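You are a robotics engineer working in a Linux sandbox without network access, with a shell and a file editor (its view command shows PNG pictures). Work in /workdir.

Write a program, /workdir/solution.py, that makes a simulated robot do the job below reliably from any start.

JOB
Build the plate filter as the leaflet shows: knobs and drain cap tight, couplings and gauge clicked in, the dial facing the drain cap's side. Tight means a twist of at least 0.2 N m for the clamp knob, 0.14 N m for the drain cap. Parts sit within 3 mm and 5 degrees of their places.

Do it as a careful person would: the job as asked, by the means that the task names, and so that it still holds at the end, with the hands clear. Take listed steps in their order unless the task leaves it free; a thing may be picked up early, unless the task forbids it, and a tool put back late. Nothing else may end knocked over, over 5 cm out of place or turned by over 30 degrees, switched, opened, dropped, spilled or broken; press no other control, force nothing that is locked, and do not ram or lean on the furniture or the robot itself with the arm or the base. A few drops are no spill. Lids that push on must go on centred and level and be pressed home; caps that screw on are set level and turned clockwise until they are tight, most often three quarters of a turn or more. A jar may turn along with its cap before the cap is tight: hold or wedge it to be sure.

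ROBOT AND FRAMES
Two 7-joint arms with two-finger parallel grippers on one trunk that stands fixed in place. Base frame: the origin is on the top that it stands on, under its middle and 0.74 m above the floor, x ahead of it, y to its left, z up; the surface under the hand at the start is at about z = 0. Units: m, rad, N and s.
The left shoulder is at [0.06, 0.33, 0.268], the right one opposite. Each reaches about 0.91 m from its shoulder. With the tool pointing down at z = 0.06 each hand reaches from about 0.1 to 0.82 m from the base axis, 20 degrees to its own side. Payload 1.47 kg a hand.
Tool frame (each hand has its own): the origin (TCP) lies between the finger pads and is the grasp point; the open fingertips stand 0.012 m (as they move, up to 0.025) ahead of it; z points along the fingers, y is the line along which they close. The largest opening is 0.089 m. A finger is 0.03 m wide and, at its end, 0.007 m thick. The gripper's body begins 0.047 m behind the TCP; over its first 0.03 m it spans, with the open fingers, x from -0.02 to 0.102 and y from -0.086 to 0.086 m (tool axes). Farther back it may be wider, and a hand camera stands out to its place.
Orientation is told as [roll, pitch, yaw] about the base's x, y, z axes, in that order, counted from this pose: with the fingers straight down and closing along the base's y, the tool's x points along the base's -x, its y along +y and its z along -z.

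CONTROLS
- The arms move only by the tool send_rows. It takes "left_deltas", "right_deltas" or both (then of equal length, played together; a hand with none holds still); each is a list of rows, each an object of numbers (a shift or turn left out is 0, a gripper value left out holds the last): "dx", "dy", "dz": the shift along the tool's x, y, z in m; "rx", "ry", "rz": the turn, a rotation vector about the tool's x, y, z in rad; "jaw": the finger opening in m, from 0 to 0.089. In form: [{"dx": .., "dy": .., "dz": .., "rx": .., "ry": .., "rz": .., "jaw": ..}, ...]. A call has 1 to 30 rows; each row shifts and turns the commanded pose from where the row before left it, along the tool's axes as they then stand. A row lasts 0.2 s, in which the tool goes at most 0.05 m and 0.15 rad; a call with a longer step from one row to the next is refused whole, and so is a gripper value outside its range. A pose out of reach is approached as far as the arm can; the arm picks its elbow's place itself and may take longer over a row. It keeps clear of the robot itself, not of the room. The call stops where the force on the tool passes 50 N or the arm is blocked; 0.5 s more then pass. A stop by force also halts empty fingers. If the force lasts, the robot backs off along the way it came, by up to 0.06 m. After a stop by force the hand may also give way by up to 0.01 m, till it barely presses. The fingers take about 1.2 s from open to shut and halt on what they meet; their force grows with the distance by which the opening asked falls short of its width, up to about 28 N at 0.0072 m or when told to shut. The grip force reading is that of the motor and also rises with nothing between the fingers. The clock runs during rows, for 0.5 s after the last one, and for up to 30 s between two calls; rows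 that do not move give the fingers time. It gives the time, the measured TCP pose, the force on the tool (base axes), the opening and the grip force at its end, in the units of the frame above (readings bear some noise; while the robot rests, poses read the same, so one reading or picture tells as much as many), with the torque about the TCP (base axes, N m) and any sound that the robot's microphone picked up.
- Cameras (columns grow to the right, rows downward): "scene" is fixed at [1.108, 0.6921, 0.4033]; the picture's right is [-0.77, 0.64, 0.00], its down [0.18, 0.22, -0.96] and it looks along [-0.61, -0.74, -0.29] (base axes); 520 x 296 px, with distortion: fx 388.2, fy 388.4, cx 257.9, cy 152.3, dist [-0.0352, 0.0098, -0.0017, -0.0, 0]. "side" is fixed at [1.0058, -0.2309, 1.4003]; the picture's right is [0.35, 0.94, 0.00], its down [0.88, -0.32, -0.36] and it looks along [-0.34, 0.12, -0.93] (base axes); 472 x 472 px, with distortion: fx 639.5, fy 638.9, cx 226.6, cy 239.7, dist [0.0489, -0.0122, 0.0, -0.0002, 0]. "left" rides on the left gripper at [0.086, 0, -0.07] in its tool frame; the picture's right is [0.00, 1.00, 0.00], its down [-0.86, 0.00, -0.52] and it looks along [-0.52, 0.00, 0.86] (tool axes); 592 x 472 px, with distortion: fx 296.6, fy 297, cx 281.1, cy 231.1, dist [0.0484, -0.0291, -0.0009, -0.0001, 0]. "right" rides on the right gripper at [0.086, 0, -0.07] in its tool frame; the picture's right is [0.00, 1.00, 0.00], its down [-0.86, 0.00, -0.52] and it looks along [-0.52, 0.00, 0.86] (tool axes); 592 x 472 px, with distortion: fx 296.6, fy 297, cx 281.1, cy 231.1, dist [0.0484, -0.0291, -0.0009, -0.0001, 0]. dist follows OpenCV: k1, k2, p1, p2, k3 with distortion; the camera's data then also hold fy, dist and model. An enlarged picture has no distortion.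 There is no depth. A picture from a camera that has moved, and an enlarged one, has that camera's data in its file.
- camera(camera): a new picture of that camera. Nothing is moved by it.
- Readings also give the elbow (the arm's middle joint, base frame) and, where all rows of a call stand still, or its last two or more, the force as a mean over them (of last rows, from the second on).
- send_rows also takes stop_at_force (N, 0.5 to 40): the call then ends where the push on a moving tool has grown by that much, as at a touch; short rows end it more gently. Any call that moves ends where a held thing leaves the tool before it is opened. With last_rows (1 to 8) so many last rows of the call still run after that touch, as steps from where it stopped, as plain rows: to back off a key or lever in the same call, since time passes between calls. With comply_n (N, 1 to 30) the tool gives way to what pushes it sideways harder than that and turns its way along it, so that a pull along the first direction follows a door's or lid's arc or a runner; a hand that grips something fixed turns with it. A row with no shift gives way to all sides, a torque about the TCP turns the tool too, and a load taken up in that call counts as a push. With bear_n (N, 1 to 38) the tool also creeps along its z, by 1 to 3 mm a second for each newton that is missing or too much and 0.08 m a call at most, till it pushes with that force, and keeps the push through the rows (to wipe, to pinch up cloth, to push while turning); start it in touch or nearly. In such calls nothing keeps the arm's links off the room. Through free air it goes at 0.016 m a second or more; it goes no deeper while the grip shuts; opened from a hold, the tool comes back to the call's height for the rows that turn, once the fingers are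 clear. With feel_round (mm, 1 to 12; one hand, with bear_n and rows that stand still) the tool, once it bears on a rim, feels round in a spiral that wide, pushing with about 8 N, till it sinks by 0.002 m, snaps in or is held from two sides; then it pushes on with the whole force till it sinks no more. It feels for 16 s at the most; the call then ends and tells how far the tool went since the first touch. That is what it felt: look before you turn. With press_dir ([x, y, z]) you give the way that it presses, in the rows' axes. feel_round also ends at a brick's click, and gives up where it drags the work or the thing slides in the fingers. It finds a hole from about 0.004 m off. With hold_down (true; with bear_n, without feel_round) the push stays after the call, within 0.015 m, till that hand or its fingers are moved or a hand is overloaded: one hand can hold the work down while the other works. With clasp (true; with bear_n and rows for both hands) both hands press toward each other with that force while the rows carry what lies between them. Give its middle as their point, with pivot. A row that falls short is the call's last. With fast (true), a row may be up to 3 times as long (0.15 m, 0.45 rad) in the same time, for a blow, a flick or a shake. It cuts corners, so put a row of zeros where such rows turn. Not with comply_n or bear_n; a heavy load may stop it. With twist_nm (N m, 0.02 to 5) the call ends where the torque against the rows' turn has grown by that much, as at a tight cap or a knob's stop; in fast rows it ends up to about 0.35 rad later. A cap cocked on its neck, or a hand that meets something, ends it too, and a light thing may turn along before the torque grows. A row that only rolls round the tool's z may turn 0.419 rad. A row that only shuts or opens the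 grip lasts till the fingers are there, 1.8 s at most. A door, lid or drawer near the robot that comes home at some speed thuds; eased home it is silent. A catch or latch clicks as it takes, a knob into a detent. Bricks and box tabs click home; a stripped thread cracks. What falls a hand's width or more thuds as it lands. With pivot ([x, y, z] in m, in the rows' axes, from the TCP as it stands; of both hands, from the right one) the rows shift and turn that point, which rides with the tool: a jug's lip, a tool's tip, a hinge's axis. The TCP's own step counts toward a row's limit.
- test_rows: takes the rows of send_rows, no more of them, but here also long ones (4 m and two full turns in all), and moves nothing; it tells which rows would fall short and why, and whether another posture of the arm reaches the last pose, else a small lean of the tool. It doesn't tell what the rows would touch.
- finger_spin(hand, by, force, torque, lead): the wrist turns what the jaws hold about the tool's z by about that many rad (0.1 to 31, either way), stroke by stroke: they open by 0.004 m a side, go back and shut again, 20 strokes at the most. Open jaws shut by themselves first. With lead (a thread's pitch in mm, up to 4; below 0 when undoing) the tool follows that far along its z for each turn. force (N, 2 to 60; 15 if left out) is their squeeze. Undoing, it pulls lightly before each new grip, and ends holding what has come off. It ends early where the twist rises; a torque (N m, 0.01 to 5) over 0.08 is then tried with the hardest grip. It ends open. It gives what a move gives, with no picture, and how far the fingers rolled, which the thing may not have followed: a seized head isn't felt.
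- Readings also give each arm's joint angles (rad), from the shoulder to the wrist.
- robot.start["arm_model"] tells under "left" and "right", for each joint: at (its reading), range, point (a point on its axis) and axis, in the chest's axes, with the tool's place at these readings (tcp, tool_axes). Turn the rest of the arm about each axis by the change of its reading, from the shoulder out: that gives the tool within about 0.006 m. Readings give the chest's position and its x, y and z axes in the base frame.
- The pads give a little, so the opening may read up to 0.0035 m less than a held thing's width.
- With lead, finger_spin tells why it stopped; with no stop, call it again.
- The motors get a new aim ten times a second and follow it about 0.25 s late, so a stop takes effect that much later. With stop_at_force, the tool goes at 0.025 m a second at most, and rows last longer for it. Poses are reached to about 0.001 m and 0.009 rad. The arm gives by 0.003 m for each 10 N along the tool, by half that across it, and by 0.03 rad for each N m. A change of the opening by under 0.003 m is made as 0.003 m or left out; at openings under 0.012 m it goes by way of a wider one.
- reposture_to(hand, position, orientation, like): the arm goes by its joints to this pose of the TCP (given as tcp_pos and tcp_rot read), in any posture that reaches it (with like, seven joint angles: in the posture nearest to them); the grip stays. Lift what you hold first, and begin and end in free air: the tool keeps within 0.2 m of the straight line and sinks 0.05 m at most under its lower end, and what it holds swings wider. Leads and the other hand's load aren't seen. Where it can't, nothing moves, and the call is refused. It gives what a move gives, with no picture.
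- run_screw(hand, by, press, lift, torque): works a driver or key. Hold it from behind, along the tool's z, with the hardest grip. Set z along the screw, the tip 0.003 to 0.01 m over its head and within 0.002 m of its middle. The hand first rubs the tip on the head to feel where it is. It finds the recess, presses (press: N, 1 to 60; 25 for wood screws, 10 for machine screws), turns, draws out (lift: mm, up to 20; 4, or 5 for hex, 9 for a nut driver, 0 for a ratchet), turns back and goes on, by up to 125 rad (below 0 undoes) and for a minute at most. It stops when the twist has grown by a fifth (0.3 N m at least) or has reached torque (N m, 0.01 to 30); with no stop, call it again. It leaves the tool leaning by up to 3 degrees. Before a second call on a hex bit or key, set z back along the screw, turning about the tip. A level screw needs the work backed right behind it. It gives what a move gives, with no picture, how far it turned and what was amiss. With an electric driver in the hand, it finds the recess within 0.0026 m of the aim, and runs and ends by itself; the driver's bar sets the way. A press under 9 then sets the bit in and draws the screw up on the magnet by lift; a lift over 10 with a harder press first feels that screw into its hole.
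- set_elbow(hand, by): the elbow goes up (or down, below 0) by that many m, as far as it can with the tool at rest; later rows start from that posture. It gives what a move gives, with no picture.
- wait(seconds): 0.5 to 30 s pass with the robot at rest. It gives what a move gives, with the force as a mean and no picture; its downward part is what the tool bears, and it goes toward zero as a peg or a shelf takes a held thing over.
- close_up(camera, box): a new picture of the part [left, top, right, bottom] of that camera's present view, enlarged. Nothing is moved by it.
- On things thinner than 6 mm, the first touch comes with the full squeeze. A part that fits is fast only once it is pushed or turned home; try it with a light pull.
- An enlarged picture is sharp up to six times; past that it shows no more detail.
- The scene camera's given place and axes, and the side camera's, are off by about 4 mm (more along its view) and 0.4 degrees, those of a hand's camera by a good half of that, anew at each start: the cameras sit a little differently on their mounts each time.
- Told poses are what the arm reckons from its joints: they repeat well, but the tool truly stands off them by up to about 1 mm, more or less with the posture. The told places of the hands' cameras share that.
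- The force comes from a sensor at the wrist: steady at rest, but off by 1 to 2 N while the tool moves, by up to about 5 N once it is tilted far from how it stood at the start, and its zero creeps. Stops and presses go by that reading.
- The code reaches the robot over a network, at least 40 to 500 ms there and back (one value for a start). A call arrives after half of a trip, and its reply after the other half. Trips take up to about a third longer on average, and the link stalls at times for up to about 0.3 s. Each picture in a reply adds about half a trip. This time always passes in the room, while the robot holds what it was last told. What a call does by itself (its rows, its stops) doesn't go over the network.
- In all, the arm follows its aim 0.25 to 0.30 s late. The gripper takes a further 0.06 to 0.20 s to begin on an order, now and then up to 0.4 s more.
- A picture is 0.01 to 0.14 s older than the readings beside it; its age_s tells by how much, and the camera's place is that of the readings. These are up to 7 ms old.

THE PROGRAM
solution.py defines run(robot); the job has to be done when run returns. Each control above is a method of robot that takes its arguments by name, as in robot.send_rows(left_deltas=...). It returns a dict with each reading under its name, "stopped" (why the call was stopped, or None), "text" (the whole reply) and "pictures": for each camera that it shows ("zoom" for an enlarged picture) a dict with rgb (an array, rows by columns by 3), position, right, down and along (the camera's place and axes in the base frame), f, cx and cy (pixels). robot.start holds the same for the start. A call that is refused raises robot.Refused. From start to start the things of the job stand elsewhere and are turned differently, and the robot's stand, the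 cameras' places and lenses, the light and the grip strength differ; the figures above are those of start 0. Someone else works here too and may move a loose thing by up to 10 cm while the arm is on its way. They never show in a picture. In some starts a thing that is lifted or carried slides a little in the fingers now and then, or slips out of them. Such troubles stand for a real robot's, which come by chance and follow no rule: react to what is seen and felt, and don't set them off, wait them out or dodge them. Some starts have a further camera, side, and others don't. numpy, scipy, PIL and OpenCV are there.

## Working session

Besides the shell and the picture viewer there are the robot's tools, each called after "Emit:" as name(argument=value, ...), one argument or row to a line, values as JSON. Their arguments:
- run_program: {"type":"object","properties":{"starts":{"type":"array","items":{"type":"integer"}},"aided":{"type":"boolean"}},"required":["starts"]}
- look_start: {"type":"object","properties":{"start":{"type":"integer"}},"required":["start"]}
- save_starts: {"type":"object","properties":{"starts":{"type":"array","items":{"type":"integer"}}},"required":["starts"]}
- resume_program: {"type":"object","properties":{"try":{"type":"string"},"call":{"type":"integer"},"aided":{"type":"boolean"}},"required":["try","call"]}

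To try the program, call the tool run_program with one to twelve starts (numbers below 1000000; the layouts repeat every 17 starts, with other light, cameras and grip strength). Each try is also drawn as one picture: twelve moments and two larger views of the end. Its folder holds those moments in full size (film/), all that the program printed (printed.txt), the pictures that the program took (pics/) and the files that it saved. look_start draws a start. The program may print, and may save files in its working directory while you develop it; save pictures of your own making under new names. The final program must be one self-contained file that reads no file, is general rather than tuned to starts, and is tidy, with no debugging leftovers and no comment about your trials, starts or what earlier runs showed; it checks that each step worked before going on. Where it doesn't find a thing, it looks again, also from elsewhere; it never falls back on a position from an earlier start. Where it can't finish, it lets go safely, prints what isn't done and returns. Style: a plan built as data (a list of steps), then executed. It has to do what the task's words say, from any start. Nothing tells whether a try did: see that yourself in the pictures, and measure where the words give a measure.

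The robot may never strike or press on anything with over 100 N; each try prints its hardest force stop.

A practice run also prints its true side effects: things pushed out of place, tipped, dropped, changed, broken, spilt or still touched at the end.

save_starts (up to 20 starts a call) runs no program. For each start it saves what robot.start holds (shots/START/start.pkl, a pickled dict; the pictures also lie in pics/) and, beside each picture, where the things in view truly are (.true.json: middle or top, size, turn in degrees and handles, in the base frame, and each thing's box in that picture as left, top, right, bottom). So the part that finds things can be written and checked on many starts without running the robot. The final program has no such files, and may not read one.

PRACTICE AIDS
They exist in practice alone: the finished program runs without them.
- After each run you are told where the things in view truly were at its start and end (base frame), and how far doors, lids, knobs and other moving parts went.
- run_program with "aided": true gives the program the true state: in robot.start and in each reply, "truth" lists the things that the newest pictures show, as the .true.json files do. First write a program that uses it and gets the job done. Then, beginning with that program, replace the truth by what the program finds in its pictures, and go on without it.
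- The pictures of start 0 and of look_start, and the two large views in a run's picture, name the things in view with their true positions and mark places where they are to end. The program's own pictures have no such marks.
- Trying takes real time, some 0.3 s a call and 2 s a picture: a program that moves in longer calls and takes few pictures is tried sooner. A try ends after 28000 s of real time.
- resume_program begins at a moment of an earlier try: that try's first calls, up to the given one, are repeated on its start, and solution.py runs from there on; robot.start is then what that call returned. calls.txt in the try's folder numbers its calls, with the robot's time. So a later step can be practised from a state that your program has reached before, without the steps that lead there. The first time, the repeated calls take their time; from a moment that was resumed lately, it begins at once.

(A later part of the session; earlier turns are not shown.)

```bash
cd /workdir && cat src/j_fasten.py src/k_plan.py; cat trace.py.txt; cat tb.py build.py
```

```text
# ---------------------------------------------------------------- screwing down and pressing home

PITCH = 1.25 * MM
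KNOB_TWIST, CAP_TWIST = 0.36, 0.26      # N m, with a margin over what counts as tight
KNOB_GRIP = GRIPS["knob"][0]
FLAT = np.pi / 3


def roll(arm, angle, step=0.349, **options):
    """Turn the hand about its own z. Gives False if the twist ended that early."""
    count = int(np.ceil(abs(angle) / step - 1e-6))
    aim = spun(arm.aim, angle)
    if count and not arm.send([{"rz": angle / count}] * count, **options):
        return False
    if apart(aim, arm.pose)[0] < 1.7 * MM:
        arm.aim = aim
    return True


def upright_on(seat, pose):
    """A pose on a seat's axis, with the height and the turn of another."""
    return frame(axes_from(Z, pose[:3, 1]), (*seat[:2, 3], pose[2, 3]))


def knob_tool(arm, knob, wanted_roll):
    """The pose that holds a knob across its flats with the wrist rolled no less than wanted, and least so."""
    tools = [spun(knob.pose, spin) @ KNOB_GRIP.tool for spin in SPINS["knob"]]
    return min(tools, key=lambda tool: (arm.roll_at(tool) - wanted_roll) % (2 * np.pi))


def turn_knob(bench, arm, knob, angle, limit, step):
    """Turn a knob clockwise by up to an angle, in one stroke. Gives whether it resisted with the twist given."""
    tool = knob_tool(arm, knob, max(-ROLL_LIMIT, min(-angle / 2 - FLAT / 2, arm.roll - FLAT)))
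    if apart(tool, arm.pose)[0] < 4 * MM:
        roll(arm, FLAT * np.round((arm.roll_at(tool) - arm.roll) / FLAT))
        arm.settle(tool)
    else:
        reach_down(bench, arm, tool, KNOB_GRIP.width + WIDE, 0.022)
    zero, before = arm.twist, arm.pose
    arm.set_jaw(KNOB_GRIP.width - 8 * MM)
    if abs(arm.opening - KNOB_GRIP.width) > 3.5 * MM:
        raise Trouble("the fingers missed the knob")
    free = roll(arm, min(angle, ROLL_LIMIT - arm.roll), step, twist_nm=max(limit - (arm.twist - zero), 0.05))
    resisted = not free or arm.twist - zero > 0.8 * limit
    turned = (yaw_and_lean(before[:3, :3])[0] - yaw_and_lean(arm.pose[:3, :3])[0] + 0.2) % (2 * np.pi) - 0.2
    knob.pose = raised(spun(knob.pose, -turned), -PITCH * turned / (2 * np.pi))
    arm.set_jaw(KNOB_GRIP.width + 10 * MM)
    return resisted


def measure_knob(bench, arm, knob, seat):
    """See how far down a knob is on its rod, and how it is turned."""
    withdraw(arm, KNOB_GRIP.width + WIDE, 0.03)
    confirm_seated(bench, arm, knob, bench.base @ seat)
    knob.pose = upright_on(bench.base @ seat, knob.pose)


def start_knob(bench, kind, seat):
    """Set a knob on its rod and run it down till it is nearly on the head."""
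    knob = in_seat(bench, kind, seat)
    if knob is None:
        arm = bring(bench, kind, seat).put.arm
        roll(arm, FLAT * np.floor((ROLL_LIMIT - arm.roll) / FLAT), bear_n=3)
        knob = Part(kind, upright_on(bench.base @ seat, arm.pose @ arm.load.pose))
        knob.pose[2, 3] = (bench.base @ seat)[2, 3] - 0.8 * PITCH
        bench.built.append(knob)
        arm.load = None
        arm.set_jaw(KNOB_GRIP.width + 10 * MM)
    else:
        arm = bench.nearest_arm(knob.middle)
    goal = bench.base[2, 3] + (HEAD_SEAT + HEAD_THICKNESS + 0.9) * MM
    for _ in range(3):
        resisted = False
        while not resisted and knob.pose[2, 3] > goal + 0.15 * MM:
            angle = (knob.pose[2, 3] - goal) / PITCH * 2 * np.pi
            resisted = turn_knob(bench, arm, knob, min(angle, 5 * FLAT), 0.3, 0.349)
        measure_knob(bench, arm, knob, seat)
        if knob.pose[2, 3] < goal + 1.2 * MM:
            return knob
    raise Trouble("the knob does not run down its rod")


def tighten_knobs(bench, kind, seats):
    """Tighten the two knobs by turns, so that the head stays level, till both resist."""
    knobs = [bench.built_at(kind, seat) or start_knob(bench, kind, seat) for seat in seats]
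    arm = bench.arm_for(knobs[-1].middle)
    firm = 0
    for knob in itertools.islice(itertools.cycle(knobs[::-1]), 36):
        firm = firm + 1 if turn_knob(bench, arm, knob, 2.1, KNOB_TWIST, 0.15) else 0
        if firm == 3:
            break
    else:
        raise Trouble("the knobs do not get tight")
    for knob, seat in zip(knobs, seats):
        measure_knob(bench, arm, knob, seat)
        if knob.pose[2, 3] > bench.base[2, 3] + (HEAD_SEAT + HEAD_THICKNESS + 2) * MM:
            raise Trouble("a knob is stuck above the head")


def cap_stroke(bench, cap):
    """The arm and the longest clear run of tool poses, a clockwise turn of the cap, that the stack leaves room for."""
    clutter, best = bench.clutter(cap), (None, [], np.inf)
    for arm, hold in itertools.product(bench.arms, CAP_TURNING_GRIPS):
        run = []
        for spin in np.arange(1.5, -1.51, -0.1):
            tool = frame(bench.base[:3, :3] @ turn(Z * spin), cap.pose[:3, 3]) @ hold.tool
            clear = arm.strain(tool) < 1.3 and clutter.gaps(arm, tool, hold.width + NARROW)[0] > 3 * MM
            run = run + [tool] if clear and (not run or abs(arm.roll_at(tool) - arm.roll_at(run[-1])) < 1) else []
            cost = hold.cost + 8 / max(len(run), 0.1) + max(map(arm.strain, run[::4]), default=0)
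            if len(run) > 3 and cost < best[2]:
                best = arm, run, cost
    if best[0] is None:
        raise Trouble("there is no room to turn the drain cap")
    return best[:2]


CAP_TURNING_GRIPS = [grip(25.7, h, lean=lean, camera=camera, cost=0.1 * abs(h - 6) + 0.01 * lean)
                     for lean, h in ((0, 7), (12, 7), (20, 7), (28, 7), (36, 7)) for camera in (0, 180)]


def tighten_cap(bench, kind, seat):
    """Turn the cap down stroke by stroke, with the hand leaning away from the stack, till it resists twice over."""
    cap, width = seated(bench, kind, seat), CAP_TURNING_GRIPS[0].width
    cap.pose = upright_on(bench.base @ seat, cap.pose)
    arm, run = cap_stroke(bench, cap)
    bench.go(arm, raised(run[0], 0.03), width + WIDE, run[::3])
    change = check_base(bench, arm, cap.middle)
    run = [change @ tool for tool in run]
    reach_down(bench, arm, run[0], width + NARROW, 0.03)
    firm, turned = 0, 0.0
    while firm < 2:
        if turned > 10 * np.pi:
            raise Trouble("the drain cap does not get tight")
        zero = arm.twist
        arm.set_jaw(width - 8 * MM)
        if abs(arm.opening - width) > 3 * MM:
            raise Trouble("the fingers missed the drain cap")
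        free = arm.move(*(raised(tool, -MM) for tool in run[1:]), twist_nm=max(CAP_TWIST - (arm.twist - zero), 0.05))
        firm = 0 if free else firm + 1
        arm.set_jaw(width + NARROW)
        reached = min(range(len(run)), key=lambda k: apart(run[k], arm.pose)[1])
        turned += 0.1 * max(reached, 1)
        run = [raised(tool, -0.1 * reached * PITCH / (2 * np.pi)) for tool in run]
        if firm < 2:
            arm.move(*run[reached::-1])
    withdraw(arm, width + NARROW)
    confirm_seated(bench, arm, cap, bench.base @ seat)


PRESS_FORCE = 46
PRESS_GRIPS = {"coupling": grip(12, 28.2), "gauge": grip(0, 74)}      # fingertips on the collar, astride the barb; on the rim
DIAL_GRIP = grip(18.2, 54, camera=90)


def hold_from_above(bench, part, grip, spins):
    """The easiest hold of either arm on a part that stands in its seat."""
    pose, clutter = upright_on(part.pose, part.pose), bench.clutter(part)
    holds = [hold for arm in bench.arms if (hold := best_hold(clutter, arm, grip, pose, spins, (NARROW,)))]
    if not holds:
        raise Trouble(f"there is no clear way down to the {part.kind.name}")
    return min(holds, key=lambda hold: hold.cost + 0.5 * hold.arm.parked())


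def push_straight(arm, home):
    """Push down, harder step by step, till there is a click, and ease off. Gives whether there was, and how far above home.

    The arm bends sideways and the hand tips under the load, which would jam the part: each step takes that back.
    """
    tip = frame(p=Z * fingertip(arm.opening))
    rest, start, told, zero, lead = arm.pose, arm.pose @ tip, arm.pose, arm.force, 0 * X
    for _ in range(16):
        force, now = arm.force - zero, apply(arm.pose, tip[:3, 3])
        if "snap" in arm.reply["text"] or force[2] > PRESS_FORCE - 2:
            break
        drift = (0.3 * (now - start[:3, 3]) - force * GIVE_ACROSS) * LEVEL
        lead = lead - 0.4 * drift
        goal = frame(home[:3, :3], now + lead - drift - Z * GIVE_DOWN * min(5, PRESS_FORCE - force[2])) @ inverse(tip)
        told = told @ inverse(arm.pose) @ goal
        if not arm.send([row_between(arm.pose, goal)]):
            told = arm.pose
            break
    clicked, height = "snap" in arm.reply["text"], arm.height_over(home)
    arm.aim = told
    arm.move(raised(rest, 2 * MM), shift=0.02)
    return clicked, height


def press_home(bench, kind, seat):
    """Press a plugged-in part down with the fingertips till it clicks, or is as deep as its seat lets it go."""
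    part, grip = seated(bench, kind, seat), PRESS_GRIPS[kind.family]
    hold = hold_from_above(bench, part, grip, spread(12))
    arm, astride = hold.arm, kind.family == "coupling"
    bench.go(arm, raised(hold.tool, 0.03), astride * (grip.width + WIDE))
    if astride:
        check_base(bench, arm, part.middle)
    seat = bench.base @ seat
    home = frame(hold.tool[:3, :3], seat[:3, 3] + Z * grip.tool[2, 3])
    above = raised(home, max(part.pose[2, 3] - seat[2, 3], 0) + 4 * MM)
    reach_down(bench, arm, above, astride * (grip.width + WIDE), 0.024)
    arm.set_jaw(grip.width)
    arm.move(raised(home, -7 * MM), shift=3 * MM, stop_at_force=TOUCH)
    if arm.height_over(home) < -3.5 * MM:
        bench.built.remove(part)
        raise Astray(f"the {kind.name} is not in its socket")
    clicked, depth = push_straight(arm, home)
    withdraw(arm, astride * (grip.width + NARROW))
    part.pose = upright_on(seat, raised(part.pose, seat[2, 3] + depth - part.pose[2, 3]))
    if not clicked or abs(depth) > 2.5 * MM:
        confirm_seated(bench, arm, part, seat)
        if depth > 1.5 * MM:
            raise Trouble(f"the {kind.name} has not clicked in")


def dial_error(bench, gauge):
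    """By how much the dial is turned, anticlockwise, from facing the drain's side."""
    x, y, _ = gauge.pose[:3, 0] @ bench.base[:3, :3]
    return np.arctan2(y, x)


def face_dial(bench, kind, seat):
    """Turn the gauge in its socket till its dial faces the drain's side."""
    for allowed in (0.03, 0.04, 0.05, 0.06):
        fit_part(bench, kind, seat)
        gauge = bench.built_at(kind, seat)
        error = dial_error(bench, gauge)
        if abs(error) < allowed:
            return
        hold = hold_from_above(bench, gauge, DIAL_GRIP, spread(2))
        arm = hold.arm
        reach_down(bench, arm, hold.tool, DIAL_GRIP.width + WIDE)
        arm.set_jaw(DIAL_GRIP.width - 4 * MM)
        before = arm.roll
        roll(arm, np.clip(error, -ROLL_LIMIT - arm.roll, ROLL_LIMIT - arm.roll), 0.1, twist_nm=0.25)
        gauge.pose = spun(gauge.pose, before - arm.roll)
        withdraw(arm, DIAL_GRIP.width + WIDE)
    raise Trouble("the dial won't face the drain cap's side")


# ---------------------------------------------------------------- the plan

HEAD_SEAT = PEDESTAL_TOP + 5 * LAYER
ATTEMPTS = 6


def seat_at(x, y, z):
    return frame(p=np.array([x, y, z]) * MM)


@dataclass
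class Step:
    outcome: str
    action: callable
    part: str = None
    seat: np.ndarray = None

    def do(self, bench):
        self.action(bench, *((KINDS[self.part], self.seat) if self.part else ()))


def make_plan():
    """The leaflet's steps. Seats are told from the base: x toward the drain, y along the rods."""
    plan = [Step("bench surveyed", Bench.survey)]
    layers = (("feed", "coarse"), ("drain", "coarse"), ("feed", "fine"), ("drain", "fine"), ("feed", "fine"))
    for k, (plate, pad) in enumerate(layers):
        height = PEDESTAL_TOP + k * LAYER
        plan += [Step(f"layer {k + 1}: {plate} plate on the rods", fit_part, f"{plate} plate", seat_at(0, 0, height)),
                 Step(f"layer {k + 1}: {pad} pad in its plate", fit_part, f"{pad} pad", seat_at(0, 0, height + PLATE_FLOOR))]
    rods = np.array([seat_at(0, side * ROD_SPAN, ROD_TOP - 2.5) for side in (-1, 1)])
    red, blue = (seat_at(PORT_X, side * PORT_SPAN, PORT_TOP - PLUG) for side in (-1, 1))
    gauge = seat_at(0, 0, HEAD_SEAT + HEAD_TOP - PLUG)
    return plan + [
        Step("head on the stack", fit_part, "head", seat_at(0, 0, HEAD_SEAT)),
        Step("first knob on its rod", start_knob, "knob", rods[0]),
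        Step("second knob on its rod", start_knob, "knob", rods[1]),
        Step("knobs tight", tighten_knobs, "knob", rods),
        Step("drain cap on the drain", fit_part, "drain cap", seat_at(PORT_X, 0, BASE_TOP + 3)),
        Step("drain cap tight", tighten_cap, "drain cap", seat_at(PORT_X, 0, BASE_TOP + 1.5)),
        Step("red coupling in its port", fit_part, "red coupling", red),
        Step("red coupling clicked in", press_home, "red coupling", red),
        Step("blue coupling in its port", fit_part, "blue coupling", blue),
        Step("blue coupling clicked in", press_home, "blue coupling", blue),
        Step("gauge in the head", fit_part, "gauge", gauge),
        Step("dial toward the drain cap's side", face_dial, "gauge", gauge),
        Step("gauge clicked in", press_home, "gauge", gauge),
        Step("dial still toward the drain cap's side", face_dial, "gauge", gauge),
    ]


def execute(bench, step):
    """Do a step, trying again after trouble. Gives whether it is done."""
    for _ in range(ATTEMPTS):
        trouble = trouble_with(step.do, bench)
        if trouble is None:
            return True
        print(f"{step.outcome}: {trouble}")
        if further := trouble_with(clear_hands, bench, trouble):
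            trouble_with(clear_hands, bench, further)
        if isinstance(trouble, Hopeless):
            break
    return False


def run(robot):
    bench, plan = Bench(robot), make_plan()
    done = list(itertools.takewhile(lambda step: execute(bench, step), plan))
    if bench.base is not None:
        for arm in bench.arms:
            trouble_with(bench.park, arm)
    left = [step.outcome for step in plan[len(done):]]
    print("Not done: " + "; ".join(left) if left else "The plate filter is built.")
import sys,glob,time,pickle,os,functools,traceback,copy
np.set_printoptions(precision=4,suppress=True,linewidth=200)
_out=open('dbg.txt','w'); _T0=time.time()
class _S: moves=[]; calls=0; clock=0; depth=0; truth=[]; nfit=0; pics=0
def P(*a): print('%4d %5.0f %4.0f'%(_S.calls,_S.clock,time.time()-_T0),' '*_S.depth+' '.join(str(x) for x in a),file=_out,flush=True)
def fp(T):
    return '(%.1f %.1f %.1f|t%.1f y%.1f)'%(*(T[:3,3]*1000),np.degrees(tilt_of(T)),np.degrees(np.arctan2(T[1,1],T[0,1]))-90)
def ft(T):
    yaw,lean=yaw_and_lean(T[:3,:3]); return '(%.1f %.1f %.1f|y%.3f l%.3f,%.3f)'%(*(T[:3,3]*1000),yaw,*lean[:2])
def _extra(l): return [x[:330] for x in l['text'].split('\n') if x and not x.startswith(('left','right','chest','clock'))]
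def show(a,tag=''):
    l=a.reply; h=a.side
    ex=[x[:330] for x in l['text'].split('\n') if x and not x.startswith(('left','right','chest','clock'))]
    ex=[x.split('; the commanded')[0].replace('the force on the tool changed by as much as was asked','FORCE') for x in ex]
    P(f"{tag} {h[0]}{ft(a.pose)} r{a.roll:.2f} q3 {a.joints[2]:.1f} g{a.edge_gaps(a.joints[None])[0]*1000:.0f} F{a.force} T{a.twist} w{a.opening*1000:.1f}",ex or '')
class Counted:
    def __init__(s,robot,calls=0): s.r=robot; s.start=robot.start; s.Refused=robot.Refused; _S.calls=calls
    def __getattr__(s,n):
        f=getattr(s.r,n)
        def g(**k):
            _S.calls+=1
            r=f(**k); _S.clock=r.get('clock',_S.clock)
            if n=='set_elbow': P('ELBOW',k['hand'],r[k['hand']+'_elbow'],r[k['hand']+'_joint angles'],_extra(r))
            if n in('send_rows','reposture_to'): _S.moves.append((_S.calls,n,k,{h:r[h+'_joint angles'] for h in('left','right')},r['clock']))
            if n=='close_up': _S.pics+=1
            if n=='test_rows' and 'fall short' in r['text']: P('TEST',r['text'][:300])
            if n=='reposture_to': P('REPOSTURE',sys._getframe(4).f_code.co_name,k['hand'][0],np.round(r[k['hand']+'_joint angles'],2).tolist(),'off like %.2f'%np.abs(np.array(k['like'])-r[k['hand']+'_joint angles']).max(),_extra(r) or '')
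            return r
        return g
def truth_of(robot,cam='scene'): return robot.camera(camera=cam).get('truth',[])
def near(T,p):
    t=min(T,key=lambda t:np.linalg.norm(np.array(t['centre'])-p)); return {k:v for k,v in t.items() if k not in('box','size')}
def _wrap(owner,name,after=None,before=None):
    f=getattr(owner,name) if owner else globals()[name]
    @functools.wraps(f)
    def g(*a,**k):
        if before: before(*a,**k)
        _S.depth+=1; t=time.process_time()
        try: r=f(*a,**k)
        finally: _S.depth-=1
        if after: after(r,time.process_time()-t,*a,**k)
        return r
    if owner: setattr(owner,name,g)
    else: globals()[name]=g
def _draw(v,shape,pose):
    im=v.rgb.copy(); m=EdgeMatch(shape,pose,v,0.001)
    if m.count:
        px,_=v.project(apply(pose,m.points)); vote=m.pull(pose,0.0003)[2]
        for p,w in zip(px,vote): cv2.circle(im,tuple(int(round(x)) for x in p),1,(0,255,255) if w>0.4 else (255,0,255),-1)
    return im
os.makedirs('fits',exist_ok=True)
def _keep(tag,shape,pose,views,score):
    cv2.imwrite('fits/%04d_%s_%s.jpg'%(_S.calls,tag.replace(' ','_'),('%.2f'%score)[2:]),np.hstack([_draw(v,shape,pose) for v in views[:3]])[...,::-1])
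def _fit(r,t,shape,pose,views,*a,**k):
    who=sys._getframe(2).f_code.co_name
    if who=='<genexpr>': who=sys._getframe(3).f_code.co_name
    if who in('check_load','check_base','recover_base') or who=='calibrate':
        d=(apply(r[0],shape.middle)-apply(pose,shape.middle))*1000; rv=np.degrees(rotvec_of(r[0][:3,:3]@pose[:3,:3].T))
        P(who,'%.2f'%r[1],fp(r[0]),'d',d.round(1),'rot',rv.round(1)); _keep(who,shape,r[0],views,r[1])
_wrap(None,'fit',_fit)
def _measure(r,t,kind,guess,views,*a,**k):
    who=sys._getframe(2).f_code.co_name
    if who=='<genexpr>': who=sys._getframe(3).f_code.co_name
    if who in('examine','sight'):
        P(who,kind.name,'%.2f'%r.score,fp(r.pose),'d',((r.middle-apply(guess,kind.shape.middle))*1000).round(1),'nv',len(views)); _keep(who+kind.name,kind.shape,r.pose,views,r.score)
_wrap(None,'measure',_measure)
def _send(r,t,a,rows,**k):
    if k or not r or VERBOSE or (len(rows)==1 and list(rows[0])==['jaw'] and rows[0]['jaw']<a.opening-0.001) or any(w in a.reply['text'] for w in ('heard','leant')) or sys._getframe(2).f_code.co_name=='push_straight': show(a,'send%d %s'%(len(rows),{x:(round(float(y),2) if np.isscalar(y) else '') for x,y in k.items()} or ''))
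VERBOSE=False
_wrap(Arm,'send',_send)
def _route(r,t,*a):
    if r:
        h=lambda h:'%s%s c%.2f r%.1f o%.0f'%(h.arm.side[0],ft(h.tool),h.cost,h.arm.roll_at(h.tool),h.opening*1000)
        P('ROUTE' if r.final else 'DETOUR',r.part.kind.name,fp(r.part.pose),'pick',h(r.pick),'put',h(r.put),'g%.2f cpu%.1f'%(r.pick.grip.cost,t))
_wrap(None,'best_route',_route)
def _stock(r,t,b,views,*a):
    P('stock cpu%.1f'%t,'MISSING',[k.name for k in b.missing()],'; '.join('%s %.2f %s'%(p.kind.name,p.score,fp(p.pose)) for p in b.loose))
    vs=[copy.copy(v) for v in views]
    for v in vs: v.maps=v.labels=v.tones=None; v.in_the_way=[]
    pickle.dump(([vars(v) for v in vs],b.base,b.leaflet),open('stock%04d.pkl'%_S.calls,'wb'))
_wrap(Bench,'take_stock',_stock)
_wrap(Bench,'calibrate',lambda r,t,b,a:P('mount',(a.mount_error[:3,3]*1000).round(1),np.degrees(rotvec_of(a.mount_error[:3,:3])).round(2),a.gains))
_wrap(None,'find_leaflet',lambda r,t,*a:P('leaflet',r is not None and fp(r),'cpu%.1f'%t))
_wrap(None,'find_base',lambda r,t,*a:P('find_base',r[0] is not None and fp(r[0]),r[1]))
_wrap(None,'clear_hands',before=lambda b,tr:P('TROUBLE',repr(tr)))
def _isat(r,t,a,pose):
    if not r: P('MISSED',a.side,ft(pose),'by',np.array(apart(a.pose,pose)),ft(a.pose),a.joints,a.reply['text'][:200].replace('\n',' | '))
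_wrap(Arm,'is_at',_isat)
def _settle(r,t,a,pose,finely=False):
    if finely: P('settled',((a.pose[:3,3]-pose[:3,3])*1000).round(2),'%.4f'%apart(a.pose,pose)[1],'q3 %.2f'%a.joints[2])
_wrap(Arm,'settle',_settle)
def _pol(r,t,part,views,*a,**k):
    if sys._getframe(2).f_code.co_name=='examine': P('polished',r.kind.name,'%.2f'%r.score,fp(r.pose),'cpu%.1f'%t)
_wrap(None,'polished',_pol)
_wrap(None,'push_straight',lambda r,t,*a:P('PUSH',r))
def checkpoint(b,k):
    st=dict(calls=_S.calls,base=b.base,mat=b.mat,leaflet=b.leaflet,loose=[(p.kind.name,p.pose,p.score) for p in b.loose],built=[(p.kind.name,p.pose,p.score) for p in b.built],
            arms=[dict(mount_error=a.mount_error,gains=a.gains,jaw=a.jaw) for a in b.arms])
    pickle.dump(st,open('step%02d.pkl'%k,'wb')); pickle.dump(_S.moves,open('moves.pkl','wb'))
def restore(b,st):
    b.base,b.mat,b.leaflet=st['base'],st['mat'],st['leaflet']
    b.loose,b.built=([Part(KINDS[n],p,s) for n,p,s in st[key]] for key in('loose','built'))
    for a,d in zip(b.arms,st['arms']): vars(a).update(d); a.edge=apply(b.leaflet@LEAFLET_LEAN,LEAFLET_EDGE)
def resumed(robot):
    d=pickle.load(open('/workdir/shots/0/start.pkl','rb'))
    robot.start.setdefault('arm_model',d['arm_model'])
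    robot.start.setdefault('pictures',{})
    for h in('left','right'): robot.start['pictures'].setdefault(h,d['pictures'][h])
def drive(robot,steps=None,state=None):
    st=state and pickle.load(open('/workdir/runs/'+state,'rb'))
    if st: resumed(robot)
    b=Bench(Counted(robot,st['calls'] if st else 0)); plan=make_plan()
    if st: restore(b,st)
    for k in steps if steps is not None else range(len(plan)):
        checkpoint(b,k); P('=== STEP',k,plan[k].outcome)
        try:
            if not execute(b,plan[k]): P('GAVE UP'); break
        except Exception: P(traceback.format_exc()); print('CRASH',k); break
    else: checkpoint(b,k+1); P('=== DONE'); print('DONE')
    if steps is None:
        for a in b.arms: trouble_with(b.park,a)
    return b
# traced build: self-contained snapshot of src + trace, so src can be edited while it runs
import glob,sys
src=''.join(open(f).read() for f in sorted(glob.glob('/workdir/src/*.py')))
open('/workdir/solution.py','w').write(src+'\n'+open('/workdir/trace.py.txt').read()+'\nATTEMPTS=%s\ndef run(robot):\n    drive(robot%s)\n'%(sys.argv[1],','+sys.argv[2] if len(sys.argv)>2 else ''))
import glob,sys
src=''.join(open(f).read() for f in sorted(glob.glob('/workdir/src/*.py')))
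open('/workdir/solution.py','w').write(src)
print(src.count('\n'),'lines')
```

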